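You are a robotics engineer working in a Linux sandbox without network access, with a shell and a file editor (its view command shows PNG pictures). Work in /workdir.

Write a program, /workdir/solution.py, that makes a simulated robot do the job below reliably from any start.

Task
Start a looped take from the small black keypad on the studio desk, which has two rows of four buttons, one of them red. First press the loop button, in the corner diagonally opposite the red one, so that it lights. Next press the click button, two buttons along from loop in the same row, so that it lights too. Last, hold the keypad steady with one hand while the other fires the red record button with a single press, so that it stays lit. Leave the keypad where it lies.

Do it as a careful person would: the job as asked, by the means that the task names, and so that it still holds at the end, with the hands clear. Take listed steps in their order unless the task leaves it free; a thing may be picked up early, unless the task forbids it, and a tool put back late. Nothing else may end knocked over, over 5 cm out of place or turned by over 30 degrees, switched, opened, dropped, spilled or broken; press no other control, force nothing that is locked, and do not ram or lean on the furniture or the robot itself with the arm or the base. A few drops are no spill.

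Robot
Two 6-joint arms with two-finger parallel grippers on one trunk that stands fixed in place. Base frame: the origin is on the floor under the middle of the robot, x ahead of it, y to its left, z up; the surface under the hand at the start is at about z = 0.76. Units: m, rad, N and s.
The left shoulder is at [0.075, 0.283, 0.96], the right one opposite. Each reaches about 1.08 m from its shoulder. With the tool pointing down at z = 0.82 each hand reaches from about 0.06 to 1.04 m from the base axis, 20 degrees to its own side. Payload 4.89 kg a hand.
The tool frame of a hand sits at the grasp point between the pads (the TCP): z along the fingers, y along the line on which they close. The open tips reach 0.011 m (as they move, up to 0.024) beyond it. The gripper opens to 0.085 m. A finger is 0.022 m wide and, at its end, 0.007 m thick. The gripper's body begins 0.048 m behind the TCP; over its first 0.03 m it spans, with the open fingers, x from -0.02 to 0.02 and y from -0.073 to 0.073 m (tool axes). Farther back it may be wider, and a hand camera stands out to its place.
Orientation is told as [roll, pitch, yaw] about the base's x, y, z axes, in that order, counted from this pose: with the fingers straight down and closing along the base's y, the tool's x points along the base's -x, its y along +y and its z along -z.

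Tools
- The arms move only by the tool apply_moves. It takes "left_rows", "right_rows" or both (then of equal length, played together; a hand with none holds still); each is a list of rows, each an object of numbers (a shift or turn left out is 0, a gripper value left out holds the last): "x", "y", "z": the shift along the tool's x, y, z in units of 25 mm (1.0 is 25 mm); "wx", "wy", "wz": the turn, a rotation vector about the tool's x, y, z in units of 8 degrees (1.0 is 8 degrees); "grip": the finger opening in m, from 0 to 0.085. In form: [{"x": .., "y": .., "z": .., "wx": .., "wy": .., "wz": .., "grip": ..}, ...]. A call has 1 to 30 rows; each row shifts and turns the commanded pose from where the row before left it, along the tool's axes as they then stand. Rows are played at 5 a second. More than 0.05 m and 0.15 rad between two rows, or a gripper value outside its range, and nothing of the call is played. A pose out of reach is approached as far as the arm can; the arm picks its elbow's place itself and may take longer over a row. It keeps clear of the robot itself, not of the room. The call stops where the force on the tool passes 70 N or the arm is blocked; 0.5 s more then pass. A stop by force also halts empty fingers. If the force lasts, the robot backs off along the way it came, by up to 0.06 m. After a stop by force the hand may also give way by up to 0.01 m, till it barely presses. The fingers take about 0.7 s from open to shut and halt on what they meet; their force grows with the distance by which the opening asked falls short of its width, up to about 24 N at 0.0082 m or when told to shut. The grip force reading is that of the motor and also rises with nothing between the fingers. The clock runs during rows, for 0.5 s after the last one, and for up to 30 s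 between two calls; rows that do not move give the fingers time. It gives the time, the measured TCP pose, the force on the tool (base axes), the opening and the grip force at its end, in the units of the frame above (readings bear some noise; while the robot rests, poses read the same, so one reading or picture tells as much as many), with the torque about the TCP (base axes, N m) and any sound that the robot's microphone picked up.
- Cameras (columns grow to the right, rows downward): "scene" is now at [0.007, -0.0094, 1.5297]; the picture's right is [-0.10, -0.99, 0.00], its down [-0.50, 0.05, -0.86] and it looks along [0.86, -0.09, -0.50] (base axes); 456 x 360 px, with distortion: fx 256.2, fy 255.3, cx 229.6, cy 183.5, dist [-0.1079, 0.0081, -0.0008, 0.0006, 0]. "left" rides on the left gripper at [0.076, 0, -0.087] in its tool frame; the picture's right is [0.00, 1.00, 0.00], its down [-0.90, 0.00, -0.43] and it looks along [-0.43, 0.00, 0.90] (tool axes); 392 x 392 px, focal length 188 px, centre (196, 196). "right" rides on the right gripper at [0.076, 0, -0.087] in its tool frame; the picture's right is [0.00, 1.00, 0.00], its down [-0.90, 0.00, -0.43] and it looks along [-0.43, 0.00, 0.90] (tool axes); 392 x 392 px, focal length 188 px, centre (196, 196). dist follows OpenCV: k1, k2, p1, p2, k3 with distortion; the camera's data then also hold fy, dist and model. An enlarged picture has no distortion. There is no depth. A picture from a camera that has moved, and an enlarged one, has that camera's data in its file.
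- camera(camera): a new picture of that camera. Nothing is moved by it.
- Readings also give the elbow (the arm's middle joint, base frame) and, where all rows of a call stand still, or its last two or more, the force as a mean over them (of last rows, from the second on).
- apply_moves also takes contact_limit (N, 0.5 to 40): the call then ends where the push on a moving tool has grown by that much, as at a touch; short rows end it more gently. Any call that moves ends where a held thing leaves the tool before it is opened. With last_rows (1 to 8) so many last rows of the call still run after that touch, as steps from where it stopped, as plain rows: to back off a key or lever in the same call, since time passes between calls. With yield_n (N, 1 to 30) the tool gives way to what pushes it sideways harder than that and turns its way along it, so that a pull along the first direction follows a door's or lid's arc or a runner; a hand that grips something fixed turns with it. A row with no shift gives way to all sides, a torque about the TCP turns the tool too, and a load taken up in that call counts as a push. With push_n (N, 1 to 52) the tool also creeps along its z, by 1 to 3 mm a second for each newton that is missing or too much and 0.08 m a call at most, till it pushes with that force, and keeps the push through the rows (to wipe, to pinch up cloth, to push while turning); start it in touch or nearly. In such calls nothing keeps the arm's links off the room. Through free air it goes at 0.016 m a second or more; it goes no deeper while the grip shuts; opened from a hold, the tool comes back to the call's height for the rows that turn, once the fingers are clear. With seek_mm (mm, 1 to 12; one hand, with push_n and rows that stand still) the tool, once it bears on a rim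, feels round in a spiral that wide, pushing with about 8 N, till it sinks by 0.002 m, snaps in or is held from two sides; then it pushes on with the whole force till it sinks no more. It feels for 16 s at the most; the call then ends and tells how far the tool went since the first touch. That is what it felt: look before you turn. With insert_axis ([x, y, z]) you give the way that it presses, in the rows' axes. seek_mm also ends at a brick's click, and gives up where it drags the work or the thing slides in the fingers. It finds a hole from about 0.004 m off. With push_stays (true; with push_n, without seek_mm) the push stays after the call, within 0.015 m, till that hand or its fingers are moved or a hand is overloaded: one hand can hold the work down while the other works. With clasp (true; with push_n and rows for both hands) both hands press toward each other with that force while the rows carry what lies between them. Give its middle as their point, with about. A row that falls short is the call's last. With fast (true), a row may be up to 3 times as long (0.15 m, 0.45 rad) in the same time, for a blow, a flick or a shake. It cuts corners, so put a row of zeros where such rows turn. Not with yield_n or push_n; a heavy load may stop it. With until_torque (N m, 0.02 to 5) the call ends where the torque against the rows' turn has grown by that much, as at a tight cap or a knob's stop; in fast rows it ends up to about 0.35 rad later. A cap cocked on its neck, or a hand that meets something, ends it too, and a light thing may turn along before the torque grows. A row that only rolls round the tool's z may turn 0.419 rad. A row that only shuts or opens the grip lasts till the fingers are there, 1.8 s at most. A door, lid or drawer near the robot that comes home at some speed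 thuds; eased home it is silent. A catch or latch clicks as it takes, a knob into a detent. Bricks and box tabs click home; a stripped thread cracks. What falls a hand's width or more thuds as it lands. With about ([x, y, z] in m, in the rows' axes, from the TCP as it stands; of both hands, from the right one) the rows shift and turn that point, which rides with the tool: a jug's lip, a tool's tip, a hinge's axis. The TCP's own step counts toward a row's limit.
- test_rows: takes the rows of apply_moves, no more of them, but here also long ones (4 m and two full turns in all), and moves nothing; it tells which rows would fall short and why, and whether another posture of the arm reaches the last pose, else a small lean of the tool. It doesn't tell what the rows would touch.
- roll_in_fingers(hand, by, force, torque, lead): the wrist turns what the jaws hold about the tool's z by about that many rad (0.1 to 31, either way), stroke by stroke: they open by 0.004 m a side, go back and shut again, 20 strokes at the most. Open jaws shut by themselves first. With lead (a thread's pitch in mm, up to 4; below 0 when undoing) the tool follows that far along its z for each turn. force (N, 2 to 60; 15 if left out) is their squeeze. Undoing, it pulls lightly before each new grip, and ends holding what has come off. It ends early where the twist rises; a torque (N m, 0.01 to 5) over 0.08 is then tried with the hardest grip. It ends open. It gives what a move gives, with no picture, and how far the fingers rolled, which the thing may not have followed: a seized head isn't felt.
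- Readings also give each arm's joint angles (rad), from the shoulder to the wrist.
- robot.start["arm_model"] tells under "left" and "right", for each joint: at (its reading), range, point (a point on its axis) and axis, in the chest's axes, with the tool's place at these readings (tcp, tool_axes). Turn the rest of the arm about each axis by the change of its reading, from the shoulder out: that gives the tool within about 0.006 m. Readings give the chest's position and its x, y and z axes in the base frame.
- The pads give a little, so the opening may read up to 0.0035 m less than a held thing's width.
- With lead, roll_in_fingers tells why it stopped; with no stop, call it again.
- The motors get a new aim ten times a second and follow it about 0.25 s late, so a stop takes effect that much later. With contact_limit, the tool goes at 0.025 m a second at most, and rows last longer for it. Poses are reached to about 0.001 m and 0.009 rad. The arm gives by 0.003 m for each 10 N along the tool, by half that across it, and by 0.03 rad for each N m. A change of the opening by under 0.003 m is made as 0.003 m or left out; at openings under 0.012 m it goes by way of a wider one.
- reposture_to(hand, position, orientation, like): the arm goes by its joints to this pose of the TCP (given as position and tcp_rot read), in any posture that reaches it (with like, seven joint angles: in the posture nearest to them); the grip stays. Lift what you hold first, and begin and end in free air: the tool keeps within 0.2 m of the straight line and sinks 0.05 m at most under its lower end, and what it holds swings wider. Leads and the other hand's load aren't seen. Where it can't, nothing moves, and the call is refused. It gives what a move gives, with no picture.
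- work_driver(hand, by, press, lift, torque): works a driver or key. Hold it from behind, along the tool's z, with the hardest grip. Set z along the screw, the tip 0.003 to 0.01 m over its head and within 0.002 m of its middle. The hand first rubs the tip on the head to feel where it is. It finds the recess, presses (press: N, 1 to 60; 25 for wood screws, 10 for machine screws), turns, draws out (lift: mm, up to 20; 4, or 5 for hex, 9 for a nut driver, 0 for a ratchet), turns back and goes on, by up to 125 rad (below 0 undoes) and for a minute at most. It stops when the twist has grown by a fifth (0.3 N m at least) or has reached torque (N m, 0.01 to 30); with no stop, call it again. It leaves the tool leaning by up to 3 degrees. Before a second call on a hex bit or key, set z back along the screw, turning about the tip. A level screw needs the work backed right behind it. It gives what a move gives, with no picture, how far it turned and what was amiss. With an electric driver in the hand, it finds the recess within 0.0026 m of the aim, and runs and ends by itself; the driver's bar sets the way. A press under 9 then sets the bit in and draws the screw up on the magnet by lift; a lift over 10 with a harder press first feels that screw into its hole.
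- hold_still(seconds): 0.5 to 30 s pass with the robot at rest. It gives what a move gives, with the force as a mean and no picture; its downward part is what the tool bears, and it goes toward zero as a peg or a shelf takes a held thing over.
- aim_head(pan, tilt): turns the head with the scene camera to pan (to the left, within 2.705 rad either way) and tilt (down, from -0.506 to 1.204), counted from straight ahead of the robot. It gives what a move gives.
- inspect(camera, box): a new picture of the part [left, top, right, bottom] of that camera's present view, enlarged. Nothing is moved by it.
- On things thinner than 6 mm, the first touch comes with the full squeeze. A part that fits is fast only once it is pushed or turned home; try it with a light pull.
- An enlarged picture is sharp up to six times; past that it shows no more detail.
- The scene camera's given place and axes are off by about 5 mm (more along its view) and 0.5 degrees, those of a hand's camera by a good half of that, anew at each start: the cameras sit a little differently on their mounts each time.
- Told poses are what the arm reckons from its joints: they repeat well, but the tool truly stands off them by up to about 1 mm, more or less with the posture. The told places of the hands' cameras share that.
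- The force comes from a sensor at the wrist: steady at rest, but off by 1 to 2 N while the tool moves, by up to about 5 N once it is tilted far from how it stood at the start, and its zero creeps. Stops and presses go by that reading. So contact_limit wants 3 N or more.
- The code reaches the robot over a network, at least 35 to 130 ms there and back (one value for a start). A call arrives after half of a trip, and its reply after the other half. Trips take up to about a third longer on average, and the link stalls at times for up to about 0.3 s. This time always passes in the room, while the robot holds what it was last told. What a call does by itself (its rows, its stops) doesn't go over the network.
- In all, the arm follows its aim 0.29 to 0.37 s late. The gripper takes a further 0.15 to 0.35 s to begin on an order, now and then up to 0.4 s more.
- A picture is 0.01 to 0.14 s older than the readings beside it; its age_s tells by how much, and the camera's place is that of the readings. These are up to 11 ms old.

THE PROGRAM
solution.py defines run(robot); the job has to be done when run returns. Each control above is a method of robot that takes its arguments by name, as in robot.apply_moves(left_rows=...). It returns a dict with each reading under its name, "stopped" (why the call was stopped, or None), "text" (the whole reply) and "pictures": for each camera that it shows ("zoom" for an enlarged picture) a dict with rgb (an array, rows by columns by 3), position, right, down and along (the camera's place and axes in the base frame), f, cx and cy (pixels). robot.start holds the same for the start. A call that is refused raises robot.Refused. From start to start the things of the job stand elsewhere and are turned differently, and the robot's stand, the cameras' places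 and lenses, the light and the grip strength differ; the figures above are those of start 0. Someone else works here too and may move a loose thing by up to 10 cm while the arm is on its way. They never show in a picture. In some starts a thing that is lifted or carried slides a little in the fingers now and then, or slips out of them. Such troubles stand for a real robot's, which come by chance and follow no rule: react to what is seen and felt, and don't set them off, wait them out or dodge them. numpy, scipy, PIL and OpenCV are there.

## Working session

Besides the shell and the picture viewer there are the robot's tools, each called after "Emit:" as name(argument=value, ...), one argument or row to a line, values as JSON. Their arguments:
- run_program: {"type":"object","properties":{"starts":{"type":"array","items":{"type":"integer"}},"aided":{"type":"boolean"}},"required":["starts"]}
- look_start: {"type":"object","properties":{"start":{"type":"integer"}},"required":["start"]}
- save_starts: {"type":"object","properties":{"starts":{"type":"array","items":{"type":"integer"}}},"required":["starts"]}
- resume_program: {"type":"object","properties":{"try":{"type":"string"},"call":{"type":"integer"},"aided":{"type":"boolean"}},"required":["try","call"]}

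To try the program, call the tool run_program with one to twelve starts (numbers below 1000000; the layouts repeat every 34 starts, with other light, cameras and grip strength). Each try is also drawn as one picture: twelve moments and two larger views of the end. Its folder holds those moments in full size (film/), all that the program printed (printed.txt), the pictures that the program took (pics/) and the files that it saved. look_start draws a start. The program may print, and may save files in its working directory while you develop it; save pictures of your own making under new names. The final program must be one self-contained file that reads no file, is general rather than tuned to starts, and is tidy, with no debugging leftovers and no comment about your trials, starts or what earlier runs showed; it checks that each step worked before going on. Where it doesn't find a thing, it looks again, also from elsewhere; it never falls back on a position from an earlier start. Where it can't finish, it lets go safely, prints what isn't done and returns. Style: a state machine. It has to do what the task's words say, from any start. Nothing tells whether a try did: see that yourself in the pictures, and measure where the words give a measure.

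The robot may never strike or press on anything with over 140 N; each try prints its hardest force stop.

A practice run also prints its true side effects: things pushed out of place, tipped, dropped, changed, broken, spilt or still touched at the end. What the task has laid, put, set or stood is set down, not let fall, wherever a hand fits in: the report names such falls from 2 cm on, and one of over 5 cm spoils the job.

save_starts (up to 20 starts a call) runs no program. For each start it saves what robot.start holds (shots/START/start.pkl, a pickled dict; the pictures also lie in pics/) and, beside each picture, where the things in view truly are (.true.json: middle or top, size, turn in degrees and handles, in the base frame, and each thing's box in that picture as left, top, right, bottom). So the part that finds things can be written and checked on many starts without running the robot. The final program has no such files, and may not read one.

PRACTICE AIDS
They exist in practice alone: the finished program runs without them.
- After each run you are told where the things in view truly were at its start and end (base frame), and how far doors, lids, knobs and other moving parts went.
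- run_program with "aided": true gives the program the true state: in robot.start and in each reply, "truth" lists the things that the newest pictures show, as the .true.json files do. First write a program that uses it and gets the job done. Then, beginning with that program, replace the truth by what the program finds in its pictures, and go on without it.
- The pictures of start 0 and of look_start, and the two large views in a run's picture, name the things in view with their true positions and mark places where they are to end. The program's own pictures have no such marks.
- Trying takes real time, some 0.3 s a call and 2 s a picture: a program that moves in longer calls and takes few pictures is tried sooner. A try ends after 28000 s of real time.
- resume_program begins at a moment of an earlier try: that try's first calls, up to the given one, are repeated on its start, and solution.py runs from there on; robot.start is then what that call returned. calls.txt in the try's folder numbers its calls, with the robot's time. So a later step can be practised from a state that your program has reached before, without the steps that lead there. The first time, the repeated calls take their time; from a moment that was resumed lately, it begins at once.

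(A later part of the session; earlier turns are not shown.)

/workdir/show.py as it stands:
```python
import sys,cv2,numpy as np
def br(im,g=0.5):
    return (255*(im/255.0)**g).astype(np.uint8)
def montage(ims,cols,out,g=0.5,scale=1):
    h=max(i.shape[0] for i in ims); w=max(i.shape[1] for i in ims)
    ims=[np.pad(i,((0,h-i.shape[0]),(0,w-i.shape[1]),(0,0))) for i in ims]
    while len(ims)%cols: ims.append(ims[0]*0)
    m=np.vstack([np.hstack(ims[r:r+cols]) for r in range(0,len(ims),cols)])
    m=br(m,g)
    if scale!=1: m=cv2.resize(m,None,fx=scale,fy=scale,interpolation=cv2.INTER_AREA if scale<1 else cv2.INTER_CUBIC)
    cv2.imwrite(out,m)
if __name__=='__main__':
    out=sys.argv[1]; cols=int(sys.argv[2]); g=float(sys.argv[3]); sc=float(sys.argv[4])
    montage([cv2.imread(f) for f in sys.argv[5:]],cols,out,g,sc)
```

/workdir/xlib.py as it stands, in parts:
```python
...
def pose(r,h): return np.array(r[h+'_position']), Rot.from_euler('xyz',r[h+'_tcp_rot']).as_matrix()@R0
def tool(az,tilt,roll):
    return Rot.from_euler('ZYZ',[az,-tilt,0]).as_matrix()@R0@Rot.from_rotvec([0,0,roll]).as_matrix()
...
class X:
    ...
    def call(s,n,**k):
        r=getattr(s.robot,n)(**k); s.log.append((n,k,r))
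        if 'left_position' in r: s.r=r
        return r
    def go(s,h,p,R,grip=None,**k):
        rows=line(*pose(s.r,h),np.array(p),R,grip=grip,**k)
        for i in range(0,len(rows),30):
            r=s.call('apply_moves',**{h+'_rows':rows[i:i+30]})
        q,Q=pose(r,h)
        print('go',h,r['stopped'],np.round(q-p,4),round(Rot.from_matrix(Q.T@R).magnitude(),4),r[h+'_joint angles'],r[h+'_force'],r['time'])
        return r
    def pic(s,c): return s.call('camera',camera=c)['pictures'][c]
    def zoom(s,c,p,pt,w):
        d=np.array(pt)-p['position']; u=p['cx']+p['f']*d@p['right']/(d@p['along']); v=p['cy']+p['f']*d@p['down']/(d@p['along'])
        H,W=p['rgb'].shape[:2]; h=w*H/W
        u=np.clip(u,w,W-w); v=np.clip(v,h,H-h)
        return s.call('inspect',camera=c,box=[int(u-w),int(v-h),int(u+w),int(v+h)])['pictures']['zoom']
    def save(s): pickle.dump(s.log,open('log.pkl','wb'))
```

Emit:
run_program(
  starts=[0],
  aided=true,
)

```text
start 0: the program ran to its end; ended at 58 s after 49 calls; force stops 0; side effects: none; picture: runs/005_start0/film.png
truly, at the start (base frame, m): transport keypad middle [0.928, 0.036, 0.774], turned -17.0 degrees; keyboard arrow right key middle [0.763, 0.365, 0.77], slid to -0.0 (shut 0.0, open 0.002); keyboard arrow down key middle [0.763, 0.389, 0.77], slid to -0.0 (shut 0.0, open 0.002); keyboard arrow left key middle [0.764, 0.413, 0.77], slid to -0.0 (shut 0.0, open 0.002); keyboard number pad 0 key middle [0.786, 0.34, 0.77], slid to -0.0 (shut 0.0, open 0.002); keyboard number pad point key middle [0.785, 0.316, 0.77], slid to -0.0 (shut 0.0, open 0.002); keyboard arrow up key middle [0.787, 0.388, 0.77], slid to -0.0 (shut 0.0, open 0.002); keyboard number pad plus key middle [0.785, 0.292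, 0.77], slid to -0.0 (shut 0.0, open 0.002); undo key middle [0.764, 0.461, 0.77], slid to -0.0 (shut 0.0, open 0.002); keyboard number pad 1 key middle [0.809, 0.34, 0.77], slid to -0.0 (shut 0.0, open 0.002); keyboard number pad 2 key middle [0.809, 0.316, 0.77], slid to -0.0 (shut 0.0, open 0.002); keyboard number pad 3 key middle [0.808, 0.292, 0.77], slid to -0.0 (shut 0.0, open 0.002); keyboard star key middle [0.788, 0.46, 0.77], slid to -0.0 (shut 0.0, open 0.002); save key middle [0.811, 0.412, 0.77], slid to -0.0 (shut 0.0, open 0.002); keyboard number pad 4 key middle [0.832, 0.339, 0.77], slid to -0.0 (shut 0.0, open 0.002); keyboard number pad 5 key middle [0.832, 0.315, 0.77], slid to -0.0 (shut 0.0, open 0.002)
truly, at the end (base frame, m): transport loop button middle [0.886, 0.031, 0.781], slid to -0.0 (shut 0.0, open 0.003); transport click button middle [0.935, 0.016, 0.781], slid to -0.0 (shut 0.0, open 0.003); transport keypad middle [0.928, 0.036, 0.774], turned -17.0 degrees; transport record button middle [0.971, 0.042, 0.787], slid to -0.0 (shut 0.0, open 0.003); transport mark button middle [0.91, 0.023, 0.781], slid to -0.0 (shut 0.0, open 0.003); transport rewind button middle [0.896, 0.065, 0.787], slid to -0.0 (shut 0.0, open 0.003); transport stop button middle [0.921, 0.057, 0.787], slid to -0.0 (shut 0.0, open 0.003); transport play button middle [0.946, 0.049, 0.787], slid to -0.0 (shut 0.0, open 0.003); transport bounce button middle [0.96, 0.008, 0.781], slid to -0.0 (shut 0.0, open 0.003); equaliser bypass switch middle [0.976, -0.112, 0.82], turned to -0.0 degrees (shut 0.0, open 50.0); computer mouse middle [0.755, 0.155, 0.773], turned -125.0 degrees; equaliser bass knob middle [0.965, -0.171, 0.821], turned to 135.0 degrees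 (shut 0.0, open 270.0); pocket drive middle [1.12, 0.0, 0.766], turned -105.0 degrees; equaliser body knob middle [0.948, -0.227, 0.821], turned to 135.0 degrees (shut 0.0, open 270.0); equaliser bite knob middle [0.931, -0.282, 0.821], turned to 135.0 degrees (shut 0.0, open 270.0); equaliser air knob middle [0.914, -0.338, 0.821], turned to 135.0 degrees (shut 0.0, open 270.0)
truly, parts that move: keyboard arrow right key slides from 0 (shut) to 2 (open) mm: -0 at the start, -0 to -0 on the way, -0 at the end; keyboard arrow down key slides from 0 (shut) to 2 (open) mm: -0 at the start, -0 to -0 on the way, -0 at the end; keyboard arrow left key slides from 0 (shut) to 2 (open) mm: -0 at the start, -0 to -0 on the way, -0 at the end; keyboard number pad 0 key slides from 0 (shut) to 2 (open) mm: -0 at the start, -0 to -0 on the way, -0 at the end; keyboard number pad point key slides from 0 (shut) to 2 (open) mm: -0 at the start, -0 to -0 on the way, -0 at the end; keyboard arrow up key slides from 0 (shut) to 2 (open) mm: -0 at the start, -0 to -0 on the way, -0 at the end; keyboard number pad plus key slides from 0 (shut) to 2 (open) mm: -0 at the start, -0 to -0 on the way, -0 at the end; undo key slides from 0 (shut) to 2 (open) mm: -0 at the start, -0 to -0 on the way, -0 at the end
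 0.84] [0.1, 0.1, 0.1] [] [] None
h -0.0010 [ 0.0002 -0.0009 -0.001 ] [ 0.88 -0.81  0.76] [0.12, 0.09, 0.12] [] [] None
h -0.0017 [ 0.     -0.0009 -0.0017] [ 1.02 -0.55  1.29] [0.12, 0.09, 0.11] [] [] None
h -0.0019 [ 0.0009 -0.0008 -0.0019] [ 0.75 -1.2   1.5 ] [0.13, 0.07, 0.12] [] [] None
h -0.0026 [ 0.0009 -0.0009 -0.0026] [ 1.07 -0.61  1.72] [0.16, 0.06, 0.13] [] [] None
h -0.0034 [ 0.0011 -0.0008 -0.0034] [ 1.15 -0.4   1.97] [0.16, 0.04, 0.12] [] ['heard: click'] None
h -0.0034 [ 0.0011 -0.0008 -0.0034] [ 1.18 -0.43  2.03] [0.14, 0.08, 0.11] [] [] None
h -0.0039 [ 0.001  -0.0008 -0.0039] [ 1.25 -0.38  2.21] [0.16, 0.07, 0.13] [] [] None
h -0.0043 [ 0.0006 -0.001  -0.0043] [ 1.35 -0.3   2.41] [0.16, 0.08, 0.12] [] [] None
h -0.0045 [ 0.0006 -0.0011 -0.0045] [ 1.39 -0.33  2.77] [0.15, 0.08, 0.12] [] [] None
h -0.0046 [ 0.0006 -0.0011 -0.0046] [ 1.4  -0.34  3.22] [0.14, 0.05, 0.12] [] [] None
h -0.0041 [ 0.0006 -0.0011 -0.0041] [ 1.49 -0.78  2.44] [0.11, 0.06, 0.11] [] [] None
h -0.0035 [ 0.0009 -0.0007 -0.0035] [ 1.32 -1.04  2.18] [0.11, 0.07, 0.1] [] [] None
h -0.0023 [ 0.0008 -0.0007 -0.0023] [ 1.08 -1.32  1.6 ] [0.08, 0.08, 0.1] [] [] None
h -0.0020 [ 0.0008 -0.0007 -0.002 ] [ 0.97 -1.13  1.37] [0.07, 0.07, 0.08] [] [] None
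h -0.0011 [ 0.0007 -0.0006 -0.0011] [ 0.85 -1.    0.6 ] [0.12, 0.08, 0.09] [] [] None
h 0.0003 [ 0.0011 -0.0013  0.0003] [ 0.8  -0.77  0.23] [0.11, 0.07, 0.09] [] [] None
h 0.0012 [ 0.0011 -0.0011  0.0012] [ 0.85 -0.73  0.12] [0.09, 0.05, 0.09] [] [] None
h 0.0023 [ 0.0011 -0.001   0.0023] [ 0.83 -0.8  -0.02] [0.09, 0.04, 0.09] [] [] None
go left None [-0.0002  0.0001 -0.0006] 0.0047 [0.318, 0.955, 0.0, 1.162, 2.716, 1.618, -2.833] [1.0, -0.8, 0.1] 58.1
time: 58.1
left_position: [0.8774, 0.0222, 0.8588]
left_tcp_rot: [0.162, 0.581, -3.087]
left_force: [1.0, -0.8, 0.1]
left_ft_torque: [0.07, 0.12, 0.06]
left_gripper_width: 0.0
left_finger_force: 19.1
left_joint angles: [0.318, 0.955, 0.0, 1.162, 2.716, 1.618, -2.833]
left_elbow: [0.387, 0.305, 1.2058]
right_position: [0.5506, -0.2436, 1.0433]
right_tcp_rot: [0.0, 0.0, 0.0]
right_force: [-0.1, -0.1, 0.1]
right_ft_torque: [0.02, -0.03, 0.0]
right_gripper_width: 0.0851
right_finger_force: 0.1
right_joint angles: [0.086, 0.058, 0.0, 1.768, 1.826, 1.571, 0.086]
right_elbow: [0.084, -0.4111, 1.384]
left joints allow a turn about the tool's z of: [0.175, -5.76]
chest position: [0.0, -0.0, 0.96]
chest axes: [[1.0, 0.0, 0.0], [0.0, 1.0, 0.0], [0.0, 0.0, 1.0]]
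head pan, tilt: [0.051, 0.649]
```

```bash
cd /workdir; head -45 runs/005_start0/printed.txt; ls runs/005_start0/pics/*.png; python3 show.py /tmp/a.png 4 0.6 1 $(ls runs/005_start0/pics/*.png | tail -n +5); python3 - <<'E'
import pickle
L=pickle.load(open('runs/005_start0/log.pkl','rb'))
for n,k,r in L:
    if 'heard' in r['text']: print(r['text'], r['heard'], r.keys())
E
```

```text
go left None [-0.0001  0.0004 -0.0007] 0.0051 [0.058, 0.192, 0.0, 1.843, 2.335, 1.562, -1.538] [0.2, -0.2, 0.2] 4.5
[ 5.35546397e-03  1.82376898e-06 -2.72747104e-02] [-0.02713255 -0.02294054 -0.01634045 -0.01214844]
go left None [-0.0003 -0.0012  0.0013] 0.0047 [0.243, 0.644, 0.0, 1.539, 2.784, 1.569, -2.899] [0.3, -1.3, 0.3] 7.7
go left None [ 0.0002  0.0005 -0.0001] 0.0045 [0.312, 0.979, 0.0, 1.169, 2.747, 1.614, -2.838] [0.5, -1.1, 0.5] 9.4
go left None [ 0.0003 -0.0006  0.0006] 0.0045 [0.305, 1.014, 0.0, 1.173, 2.787, 1.606, -2.85] [0.2, -0.9, 0.3] 10.9
h 0.0046 [ 0.0004 -0.0004  0.0046] [ 0.51 -0.79  0.4 ] [0.1, 0.03, 0.08] [-0.0] [] None
h 0.0033 [ 0.0005 -0.0005  0.0033] [ 0.6  -0.77  0.27] [0.12, 0.04, 0.09] [] [] None
h 0.0034 [ 0.0005 -0.0005  0.0034] [ 0.6  -0.77  0.28] [0.07, 0.05, 0.06] [] [] None
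h 0.0022 [ 0.0005 -0.0007  0.0022] [ 0.46 -0.67  0.52] [0.08, 0.04, 0.07] [] [] None
h 0.0023 [ 0.0005 -0.0007  0.0023] [ 0.43 -0.64  0.52] [0.09, 0.05, 0.08] [] [] None
h 0.0013 [ 0.0002 -0.0009  0.0013] [ 0.64 -0.69  0.57] [0.09, 0.07, 0.08] [] [] None
h 0.0013 [ 0.0003 -0.0009  0.0013] [ 0.66 -0.67  0.58] [0.08, 0.09, 0.07] [] [] None
h 0.0003 [ 0.0006 -0.0011  0.0003] [ 0.81 -0.63  0.42] [0.08, 0.09, 0.07] [] [] None
h 0.0004 [ 0.0006 -0.0011  0.0004] [ 0.82 -0.58  0.41] [0.04, 0.07, 0.06] [] [] None
h -0.0005 [ 0.0004 -0.0012 -0.0005] [ 0.88 -0.64  0.44] [0.07, 0.09, 0.09] [] [] None
h -0.0004 [ 0.0004 -0.0012 -0.0004] [ 0.92 -0.61  0.44] [0.07, 0.11, 0.08] [] [] None
h -0.0010 [ 0.0002 -0.0009 -0.001 ] [ 0.9  -0.9   0.84] [0.1, 0.1, 0.1] [] [] None
h -0.0010 [ 0.0002 -0.0009 -0.001 ] [ 0.88 -0.81  0.76] [0.12, 0.09, 0.12] [] [] None
h -0.0017 [ 0.     -0.0009 -0.0017] [ 1.02 -0.55  1.29] [0.12, 0.09, 0.11] [] [] None
h -0.0019 [ 0.0009 -0.0008 -0.0019] [ 0.75 -1.2   1.5 ] [0.13, 0.07, 0.12] [] [] None
h -0.0026 [ 0.0009 -0.0009 -0.0026] [ 1.07 -0.61  1.72] [0.16, 0.06, 0.13] [] [] None
h -0.0034 [ 0.0011 -0.0008 -0.0034] [ 1.15 -0.4   1.97] [0.16, 0.04, 0.12] [] ['heard: click'] None
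h -0.0034 [ 0.0011 -0.0008 -0.0034] [ 1.18 -0.43  2.03] [0.14, 0.08, 0.11] [] [] None
h -0.0039 [ 0.001  -0.0008 -0.0039] [ 1.25 -0.38  2.21] [0.16, 0.07, 0.13] [] [] None
h -0.0043 [ 0.0006 -0.001  -0.0043] [ 1.35 -0.3   2.41] [0.16, 0.08, 0.12] [] [] None
h -0.0045 [ 0.0006 -0.0011 -0.0045] [ 1.39 -0.33  2.77] [0.15, 0.08, 0.12] [] [] None
h -0.0046 [ 0.0006 -0.0011 -0.0046] [ 1.4  -0.34  3.22] [0.14, 0.05, 0.12] [] [] None
h -0.0041 [ 0.0006 -0.0011 -0.0041] [ 1.49 -0.78  2.44] [0.11, 0.06, 0.11] [] [] None
h -0.0035 [ 0.0009 -0.0007 -0.0035] [ 1.32 -1.04  2.18] [0.11, 0.07, 0.1] [] [] None
h -0.0023 [ 0.0008 -0.0007 -0.0023] [ 1.08 -1.32  1.6 ] [0.08, 0.08, 0.1] [] [] None
h -0.0020 [ 0.0008 -0.0007 -0.002 ] [ 0.97 -1.13  1.37] [0.07, 0.07, 0.08] [] [] None
h -0.0011 [ 0.0007 -0.0006 -0.0011] [ 0.85 -1.    0.6 ] [0.12, 0.08, 0.09] [] [] None
h 0.0003 [ 0.0011 -0.0013  0.0003] [ 0.8  -0.77  0.23] [0.11, 0.07, 0.09] [] [] None
h 0.0012 [ 0.0011 -0.0011  0.0012] [ 0.85 -0.73  0.12] [0.09, 0.05, 0.09] [] [] None
h 0.0023 [ 0.0011 -0.001   0.0023] [ 0.83 -0.8  -0.02] [0.09, 0.04, 0.09] [] [] None
go left None [-0.0002  0.0001 -0.0006] 0.0047 [0.318, 0.955, 0.0, 1.162, 2.716, 1.618, -2.833] [1.0, -0.8, 0.1] 58.1
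time: 58.1
left_position: [0.8774, 0.0222, 0.8588]
left_tcp_rot: [0.162, 0.581, -3.087]
left_force: [1.0, -0.8, 0.1]
left_ft_torque: [0.07, 0.12, 0.06]
left_gripper_width: 0.0
left_finger_force: 19.1
left_joint angles: [0.318, 0.955, 0.0, 1.162, 2.716, 1.618, -2.833]
left_elbow: [0.387, 0.305, 1.2058]
runs/005_start0/pics/000_left.png
runs/005_start0/pics/000_right.png
runs/005_start0/pics/000_scene.png
runs/005_start0/pics/002_scene.png
runs/005_start0/pics/007_left.png
runs/005_start0/pics/010_left.png
runs/005_start0/pics/015_left.png
runs/005_start0/pics/020_left.png
runs/005_start0/pics/025_left.png
runs/005_start0/pics/029_left.png
runs/005_start0/pics/034_left.png
runs/005_start0/pics/039_left.png
runs/005_start0/pics/044_left.png
runs/005_start0/pics/056_left.png
runs/005_start0/pics/057_zoom.png
runs/005_start0/pics/058_zoom.png
time: 37.1
left_position: [0.8811, 0.0299, 0.8067]
left_tcp_rot: [0.162, 0.581, -3.096]
left_force: [0.8, -1.2, 1.8]
left_mean force: [0.88, -1.04, 1.87]
left_ft_torque: [0.16, 0.04, 0.12]
left_gripper_width: 0.0
left_finger_force: 18.8
left_joint angles: [0.305, 1.026, 0.0, 1.171, 2.8, 1.606, -2.85]
left_elbow: [0.405, 0.3041, 1.18]
right_position: [0.5506, -0.2436, 1.0434]
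right_tcp_rot: [0.0, 0.0, 0.0]
right_force: [-0.3, 0.0, -0.1]
right_mean force: [-0.29, -0.14, 0.04]
right_ft_torque: [0.01, -0.06, -0.01]
right_gripper_width: 0.0851
right_finger_force: 0.1
right_joint angles: [0.086, 0.058, 0.0, 1.768, 1.826, 1.571, 0.086]
right_elbow: [0.084, -0.4111, 1.384]
left joints allow a turn about the tool's z of: [0.175, -5.76]
chest position: [0.0, -0.0, 0.96]
chest axes: [[1.0, 0.0, 0.0], [0.0, 1.0, 0.0], [0.0, 0.0, 1.0]]
head pan, tilt: [0.051, 0.649]
heard: click click dict_keys(['stopped', 'text', 'time', 'left_position', 'left_tcp_rot', 'left_force', 'left_mean force', 'left_ft_torque', 'left_gripper_width', 'left_finger_force', 'left_joint angles', 'left_elbow', 'right_position', 'right_tcp_rot', 'right_force', 'right_mean force', 'right_ft_torque', 'right_gripper_width', 'right_finger_force', 'right_joint angles', 'right_elbow', "left joints allow a turn about the tool's z of", 'chest position', 'chest axes', 'head pan, tilt', 'heard', 'truth', 'pictures'])
```

View /tmp/a.png

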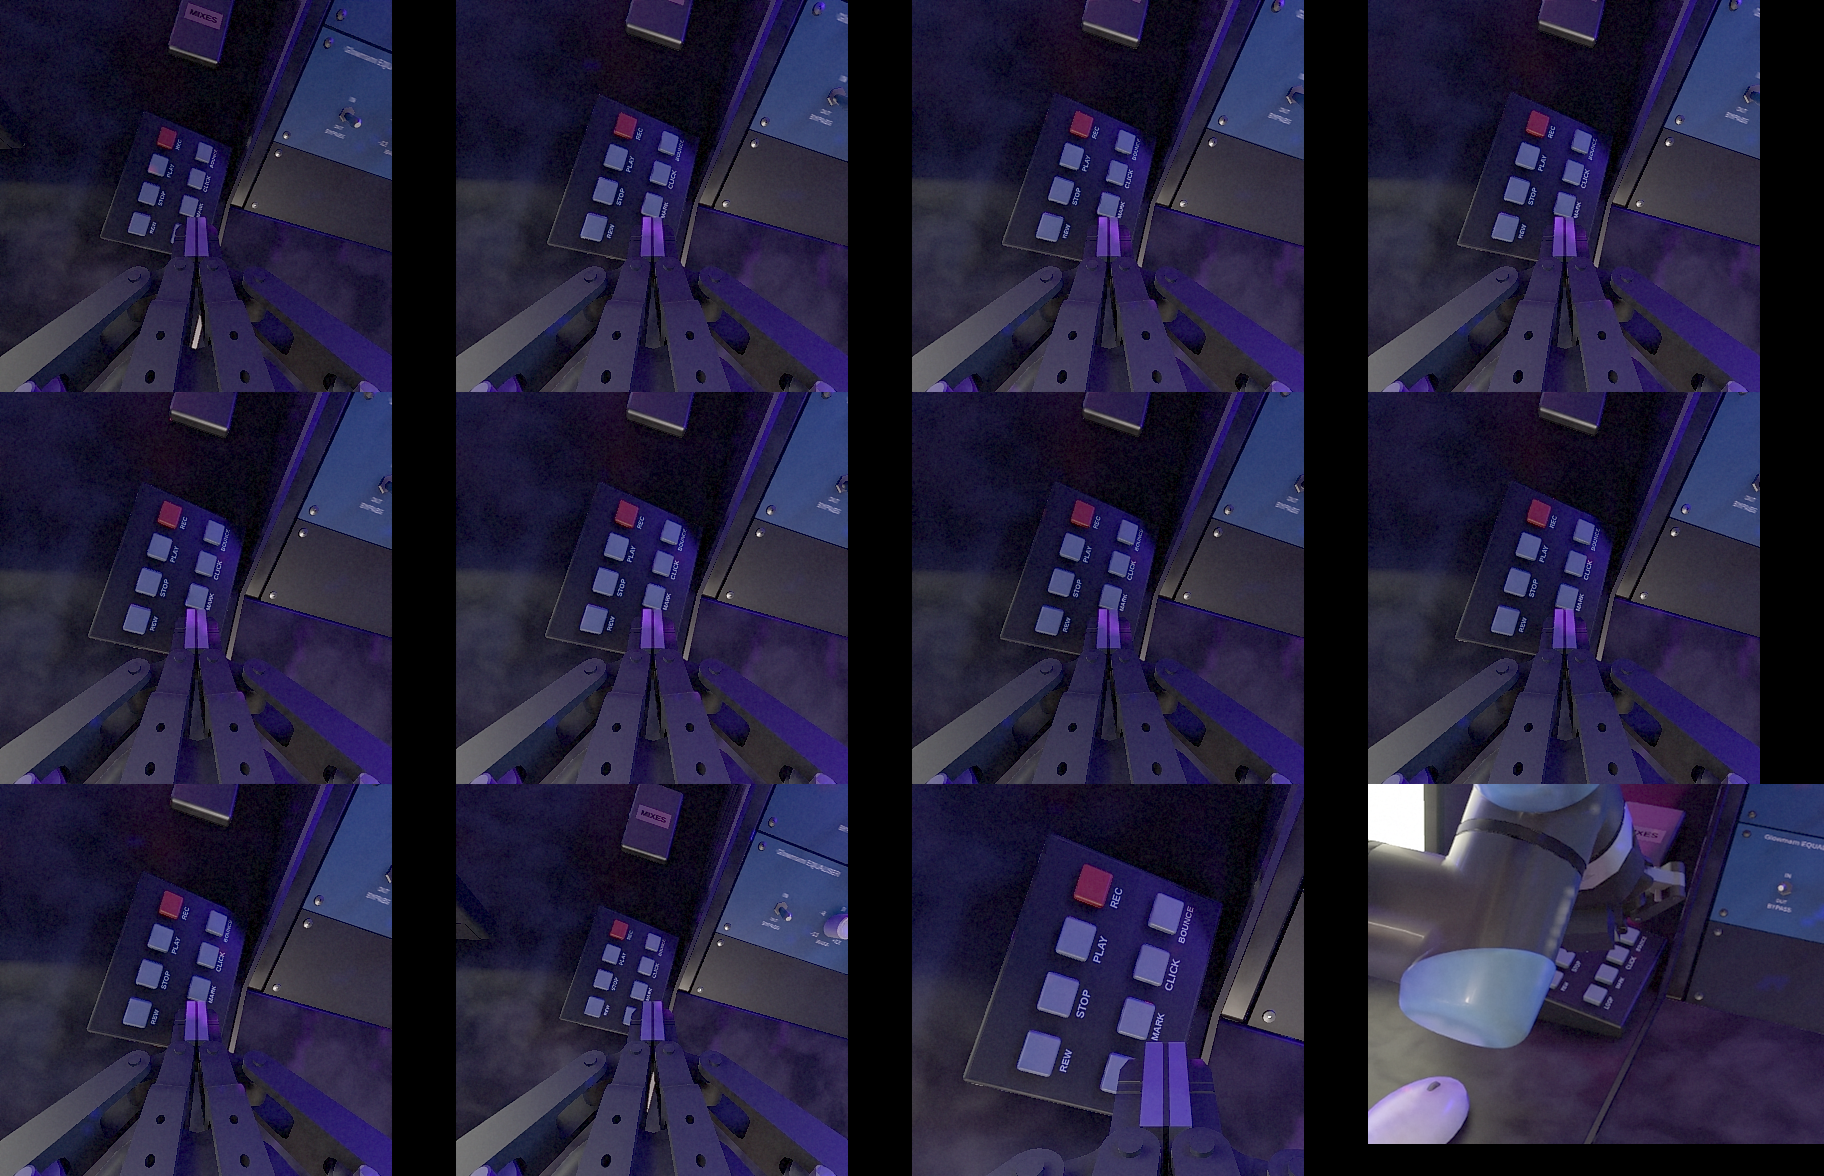

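```bash
cd /workdir; P=runs/005_start0; python3 show.py /tmp/a.png 2 0.7 2 $P/pics/057_zoom.png $P/pics/058_zoom.png $P/film/00*.png $P/film/11*.png; ls $P/film; python3 - <<'E'
import pickle
L=pickle.load(open('runs/005_start0/log.pkl','rb'))
for n,k,r in L:
    print(n,r.get('time'),[(t['name'][10:],t.get('now')) for t in r['truth'] if 'transport' in t['name'] and ('loop' in t['name'] or t.get('now'))])
print([t for t in L[-1][2]['truth'] if 'loop' in t['name']])
E
```

```text
00_0s.png
01_1s.png
02_8s.png
03_14s.png
04_20s.png
05_26s.png
06_32s.png
07_39s.png
08_45s.png
09_51s.png
10_57s.png
11_58s.png
aim_head 1.2 []
camera None []
apply_moves 4.5 []
apply_moves 7.7 []
apply_moves 9.4 []
camera None [('loop button', -0.0)]
apply_moves 10.9 [('loop button', -0.0)]
apply_moves 12.5 [('loop button', -0.0)]
camera None []
apply_moves 14.0 []
apply_moves 15.6 []
apply_moves 17.1 []
camera None []
apply_moves 18.7 []
apply_moves 20.2 []
apply_moves 21.7 []
camera None []
apply_moves 23.3 []
apply_moves 24.8 []
apply_moves 26.3 []
camera None []
apply_moves 27.9 []
apply_moves 29.4 []
apply_moves 30.9 []
camera None []
apply_moves 32.5 []
apply_moves 34.0 []
apply_moves 35.5 []
camera None []
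apply_moves 37.1 []
apply_moves 38.6 []
apply_moves 40.2 []
camera None []
apply_moves 41.7 []
apply_moves 43.2 []
apply_moves 44.8 []
camera None []
apply_moves 46.3 []
apply_moves 47.9 []
apply_moves 49.4 []
apply_moves 50.9 []
apply_moves 52.4 []
apply_moves 53.9 []
apply_moves 55.5 []
apply_moves 57.0 []
apply_moves 58.1 []
camera None [('loop button', -0.0)]
inspect None [('loop button', -0.0)]
inspect None [('loop button', -0.0)]
[{'name': 'transport loop button', 'centre': [0.886, 0.031, 0.781], 'handles': [[0.885, 0.031, 0.783]], 'moves': 'slides', 'axis': [0.05, 0.17, -0.98], 'now': -0.0, 'shut_open': [0.0, 0.003]}]
```

View /tmp/a.png

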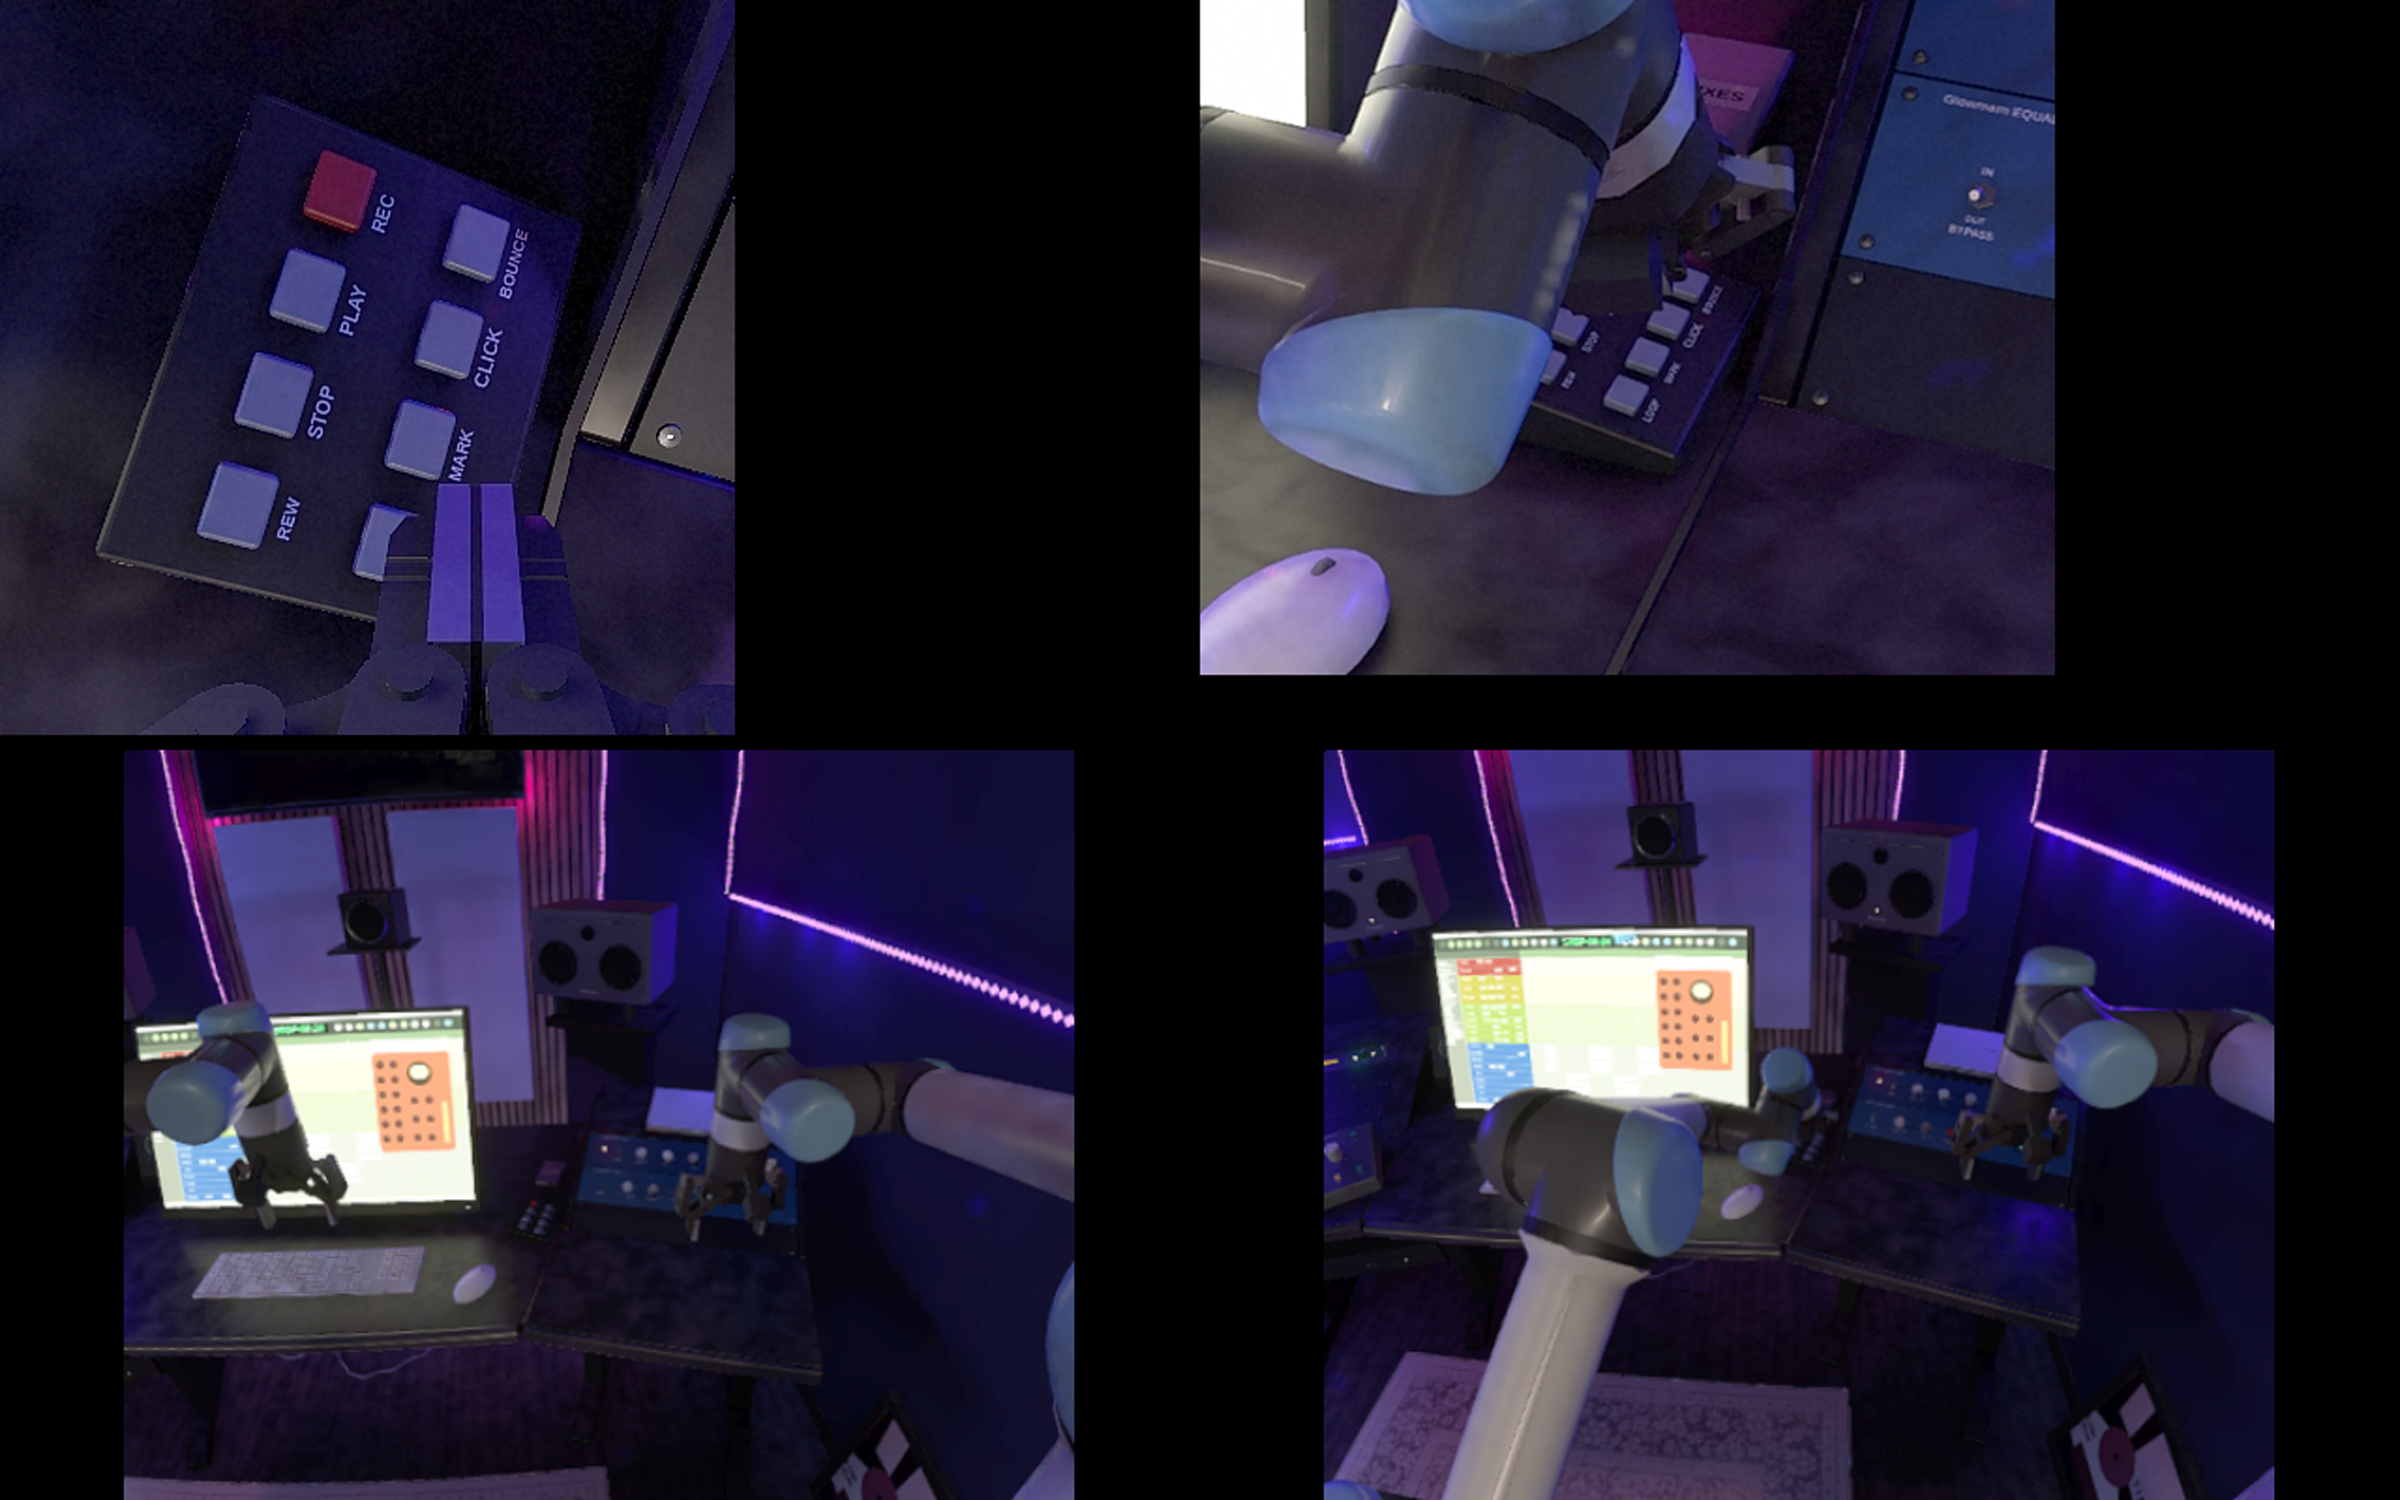

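```bash
cd /workdir; cat xlib.py > solution.py; cat >> solution.py <<'E'
def run(robot):
    x=X(robot)
    kp=[t for t in robot.start['truth'] if t['name']=='transport keypad'][0]; c=np.array(kp['centre'])
    K=Rot.from_euler('ZX',[kp['yaw'],10],degrees=True).as_matrix(); o=np.array([c[0],c[1],0.786]); n=K[:,2]
    x.call('aim_head',pan=0.05,tilt=0.65)
    p=x.pic('scene')
    x.go('left',[0.65,0.25,1.0],tool(-0.1,0.3,1.5),grip=0.0)
    R=tool(-0.24,0.6,2.9)
    cor=np.array([[a*0.011,b*0.007,0.024] for a in(-1,1) for b in(-1,1)])@R.T
    h=cor@n; w=np.exp(-(h-h.min())/0.004); tip=w@cor/w.sum(); tip+=n*(h.min()-tip@n)
    def look():
        x.go('left',[0.8,0.1,0.87],R)
        q=x.pic('left'); x.zoom('left',q,c,70)
        x.zoom('scene',p,c,30)
        x.zoom('scene',p,[1.0,0.42,1.2],50)
    look()
    for nm,b,st,lim in (('loop',[-0.039,-0.018,0],0.001,4),('click',[0.013,-0.018,0],0.0015,4),('rec',[0.039,0.018,0],0.001,6)):
        loop=o+K@b
        x.go('left',loop-tip+n*0.03,R)
        x.go('left',loop-tip+n*0.006,R,n=4)
        pp,RR=pose(x.r,'left'); v=RR.T@(-n)/0.025
        row=lambda d:dict(x=v[0]*d,y=v[1]*d,z=v[2]*d)
        r=x.call('apply_moves',left_rows=[row(st)]*int(0.016/st)+[row(-0.006),row(-0.01)],contact_limit=lim,last_rows=2)
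        print(nm,r['stopped'],r['text'])
        print(np.round(K.T@(pose(r,'left')[0]+tip-loop),4))
        x.go('left',loop-tip+n*0.04,R)
        look()
    x.save()
E
```

```text
(no output)
```

Emit:
run_program(
  starts=[0],
  aided=true,
)

```text
start 0: the program ran to its end; ended at 40 s after 35 calls; force stops 0; side effects: none; picture: runs/006_start0/film.png
truly, at the start (base frame, m): transport keypad middle [0.928, 0.036, 0.774], turned -17.0 degrees; keyboard arrow right key middle [0.763, 0.365, 0.77], slid to -0.0 (shut 0.0, open 0.002); keyboard arrow down key middle [0.763, 0.389, 0.77], slid to -0.0 (shut 0.0, open 0.002); keyboard arrow left key middle [0.764, 0.413, 0.77], slid to -0.0 (shut 0.0, open 0.002); keyboard number pad 0 key middle [0.786, 0.34, 0.77], slid to -0.0 (shut 0.0, open 0.002); keyboard number pad point key middle [0.785, 0.316, 0.77], slid to -0.0 (shut 0.0, open 0.002); keyboard arrow up key middle [0.787, 0.388, 0.77], slid to -0.0 (shut 0.0, open 0.002); keyboard number pad plus key middle [0.785, 0.292, 0.77], slid to -0.0 (shut 0.0, open 0.002); undo key middle [0.764, 0.461, 0.77], slid to -0.0 (shut 0.0, open 0.002); keyboard number pad 1 key middle [0.809, 0.34, 0.77], slid to -0.0 (shut 0.0, open 0.002); keyboard number pad 2 key middle [0.809, 0.316, 0.77], slid to -0.0 (shut 0.0, open 0.002); keyboard number pad 3 key middle [0.808, 0.292, 0.77], slid to -0.0 (shut 0.0, open 0.002); keyboard star key middle [0.788, 0.46, 0.77], slid to -0.0 (shut 0.0, open 0.002); save key middle [0.811, 0.412, 0.77], slid to -0.0 (shut 0.0, open 0.002); keyboard number pad 4 key middle [0.832, 0.339, 0.77], slid to -0.0 (shut 0.0, open 0.002); keyboard number pad 5 key middle [0.832, 0.315, 0.77], slid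 to -0.0 (shut 0.0, open 0.002)
truly, at the end (base frame, m): transport loop button middle [0.886, 0.031, 0.781], slid to -0.0 (shut 0.0, open 0.003); transport click button middle [0.935, 0.016, 0.781], slid to -0.0 (shut 0.0, open 0.003); transport keypad middle [0.928, 0.036, 0.774], turned -17.0 degrees; transport record button middle [0.971, 0.042, 0.787], slid to -0.0 (shut 0.0, open 0.003); computer mouse middle [0.755, 0.155, 0.773], turned -125.0 degrees; transport rewind button middle [0.896, 0.065, 0.787], slid to -0.0 (shut 0.0, open 0.003); transport stop button middle [0.921, 0.057, 0.787], slid to -0.0 (shut 0.0, open 0.003); transport mark button middle [0.91, 0.023, 0.781], slid to -0.0 (shut 0.0, open 0.003); transport play button middle [0.946, 0.049, 0.787], slid to -0.0 (shut 0.0, open 0.003); transport bounce button middle [0.96, 0.008, 0.781], slid to -0.0 (shut 0.0, open 0.003); equaliser bypass switch middle [0.976, -0.112, 0.82], turned to -0.0 degrees (shut 0.0, open 50.0); equaliser bass knob middle [0.965, -0.171, 0.821], turned to 135.0 degrees (shut 0.0, open 270.0); pocket drive middle [1.12, 0.0, 0.766], turned -105.0 degrees; equaliser body knob middle [0.948, -0.227, 0.821], turned to 135.0 degrees (shut 0.0, open 270.0); equaliser bite knob middle [0.931, -0.282, 0.821], turned to 135.0 degrees (shut 0.0, open 270.0); computer keyboard middle [0.812, 0.495, 0.764], turned -91.0 degrees
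truly, parts that move: keyboard arrow right key slides from 0 (shut) to 2 (open) mm: -0 at the start, -0 to -0 on the way, -0 at the end; keyboard arrow down key slides from 0 (shut) to 2 (open) mm: -0 at the start, -0 to -0 on the way, -0 at the end; keyboard arrow left key slides from 0 (shut) to 2 (open) mm: -0 at the start, -0 to -0 on the way, -0 at the end; keyboard number pad 0 key slides from 0 (shut) to 2 (open) mm: -0 at the start, -0 to -0 on the way, -0 at the end; keyboard number pad point key slides from 0 (shut) to 2 (open) mm: -0 at the start, -0 to -0 on the way, -0 at the end; keyboard arrow up key slides from 0 (shut) to 2 (open) mm: -0 at the start, -0 to -0 on the way, -0 at the end; keyboard number pad plus key slides from 0 (shut) to 2 (open) mm: -0 at the start, -0 to -0 on the way, -0 at the end; undo key slides from 0 (shut) to 2 (open) mm: -0 at the start, -0 to -0 on the way, -0 at the end
8, 1.607, -2.843] [0.1, -1.5, 0.0] 21.5
click None time: 25.1
left_position: [0.9299, 0.015, 0.8149]
left_tcp_rot: [0.162, 0.579, -3.089]
left_force: [0.4, -1.0, 0.1]
left_ft_torque: [0.1, 0.02, 0.08]
left_gripper_width: 0.0
left_finger_force: 18.9
left_joint angles: [0.305, 1.134, 0.0, 0.918, 2.651, 1.607, -2.845]
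left_elbow: [0.4251, 0.2979, 1.14]
right_position: [0.5506, -0.2436, 1.0434]
right_tcp_rot: [0.0, 0.0, 0.0]
right_force: [0.2, -0.6, 0.5]
right_ft_torque: [0.1, 0.01, -0.02]
right_gripper_width: 0.0851
right_finger_force: 0.0
right_joint angles: [0.086, 0.058, 0.0, 1.768, 1.826, 1.571, 0.086]
right_elbow: [0.084, -0.4111, 1.384]
left joints allow a turn about the tool's z of: [0.175, -5.76]
a touch in row 11; it went on from row 12
chest position: [0.0, -0.0, 0.96]
chest axes: [[1.0, 0.0, 0.0], [0.0, 1.0, 0.0], [0.0, 0.0, 1.0]]
head pan, tilt: [0.051, 0.648]
heard: click
[0.0001 0.0006 0.0047]
go left None [ 0.0002 -0.0004  0.0004] 0.0027 [0.314, 1.091, 0.0, 0.908, 2.599, 1.613, -2.838] [0.4, -0.8, -0.3] 26.2
go left None [ 0.0004  0.0003 -0.0006] 0.0042 [0.241, 0.737, 0.0, 1.571, 2.909, 1.571, -2.897] [0.8, -1.4, -0.4] 27.9
go left None [-0.0008 -0.0003 -0.0001] 0.0042 [0.269, 1.154, 0.0, 0.791, 2.539, 1.588, -2.875] [0.7, -1.4, 0.0] 30.1
go left None [0.0007 0.0005 0.0003] 0.0064 [0.262, 1.183, 0.0, 0.794, 2.576, 1.578, -2.889] [0.5, -1.2, 0.5] 31.6
rec None time: 36.5
left_position: [0.9651, 0.04, 0.8269]
left_tcp_rot: [0.162, 0.58, -3.098]
left_force: [0.5, -0.9, -0.4]
left_ft_torque: [0.08, 0.02, 0.08]
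left_gripper_width: 0.0
left_finger_force: 19.0
left_joint angles: [0.262, 1.178, 0.0, 0.792, 2.569, 1.58, -2.887]
left_elbow: [0.4369, 0.311, 1.1229]
right_position: [0.5506, -0.2436, 1.0434]
right_tcp_rot: [0.0, 0.0, 0.0]
right_force: [-0.3, -0.2, -0.5]
right_ft_torque: [0.04, -0.06, -0.01]
right_gripper_width: 0.0851
right_finger_force: 0.0
right_joint angles: [0.086, 0.058, 0.0, 1.768, 1.826, 1.571, 0.086]
right_elbow: [0.084, -0.4111, 1.384]
left joints allow a turn about the tool's z of: [0.175, -5.934]
a touch in row 16; it went on from row 17
chest position: [0.0, -0.0, 0.96]
chest axes: [[1.0, 0.0, 0.0], [0.0, 1.0, 0.0], [0.0, 0.0, 1.0]]
head pan, tilt: [0.051, 0.648]
heard: click
[0.0004 0.0004 0.0106]
go left None [ 0.      0.0002 -0.0004] 0.0029 [0.271, 1.145, 0.0, 0.782, 2.525, 1.588, -2.873] [0.8, -0.9, 0.0] 37.4
go left None [-0.0002  0.0001  0.0003] 0.0022 [0.241, 0.733, 0.0, 1.573, 2.908, 1.571, -2.897] [0.9, -1.1, 0.1] 39.4
```

```bash
cd /workdir; P=runs/006_start0; grep -v '^left_\|^right_\|chest\|head pan' $P/printed.txt; python3 show.py /tmp/a.png 4 0.7 1 $(ls $P/pics/*.png | tail -n +5)
```

```text
go left None [-0.0001  0.0006 -0.0006] 0.0022 [0.056, 0.192, 0.0, 1.843, 2.334, 1.56, -1.543] [0.2, -0.3, 0.4] 4.5
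go left None [-0.0002 -0.001   0.0015] 0.0027 [0.243, 0.731, 0.0, 1.569, 2.897, 1.571, -2.897] [0.3, -1.1, 0.0] 7.7
go left None [0.0003 0.0005 0.    ] 0.0029 [0.311, 0.979, 0.0, 1.169, 2.747, 1.611, -2.84] [0.4, -1.2, 0.4] 9.4
go left None [-0.0001  0.0002 -0.0001] 0.0022 [0.305, 1.012, 0.0, 1.176, 2.789, 1.607, -2.843] [0.4, -0.9, 0.3] 10.9
loop None time: 15.6
left joints allow a turn about the tool's z of: [0.175, -5.76]
a touch in row 15; it went on from row 17
heard: click
[-0.0004 -0.0002  0.0116]
go left None [ 0.0002  0.0002 -0.0003] 0.0034 [0.314, 0.967, 0.0, 1.168, 2.735, 1.613, -2.838] [0.3, -1.1, 0.3] 16.5
go left None [0.0003 0.0001 0.0001] 0.0092 [0.241, 0.735, 0.0, 1.569, 2.904, 1.569, -2.908] [0.3, -1.1, -0.1] 18.0
go left None [-0.0002  0.0012 -0.0002] 0.0027 [0.311, 1.101, 0.0, 0.915, 2.611, 1.611, -2.841] [0.4, -0.7, -0.1] 19.9
go left None [ 0.0004 -0.0005  0.0001] 0.0025 [0.307, 1.134, 0.0, 0.915, 2.648, 1.607, -2.843] [0.1, -1.5, 0.0] 21.5
click None time: 25.1
left joints allow a turn about the tool's z of: [0.175, -5.76]
a touch in row 11; it went on from row 12
heard: click
[0.0001 0.0006 0.0047]
go left None [ 0.0002 -0.0004  0.0004] 0.0027 [0.314, 1.091, 0.0, 0.908, 2.599, 1.613, -2.838] [0.4, -0.8, -0.3] 26.2
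go left None [ 0.0004  0.0003 -0.0006] 0.0042 [0.241, 0.737, 0.0, 1.571, 2.909, 1.571, -2.897] [0.8, -1.4, -0.4] 27.9
go left None [-0.0008 -0.0003 -0.0001] 0.0042 [0.269, 1.154, 0.0, 0.791, 2.539, 1.588, -2.875] [0.7, -1.4, 0.0] 30.1
go left None [0.0007 0.0005 0.0003] 0.0064 [0.262, 1.183, 0.0, 0.794, 2.576, 1.578, -2.889] [0.5, -1.2, 0.5] 31.6
rec None time: 36.5
left joints allow a turn about the tool's z of: [0.175, -5.934]
a touch in row 16; it went on from row 17
heard: click
[0.0004 0.0004 0.0106]
go left None [ 0.      0.0002 -0.0004] 0.0029 [0.271, 1.145, 0.0, 0.782, 2.525, 1.588, -2.873] [0.8, -0.9, 0.0] 37.4
go left None [-0.0002  0.0001  0.0003] 0.0022 [0.241, 0.733, 0.0, 1.573, 2.908, 1.571, -2.897] [0.9, -1.1, 0.1] 39.4
```

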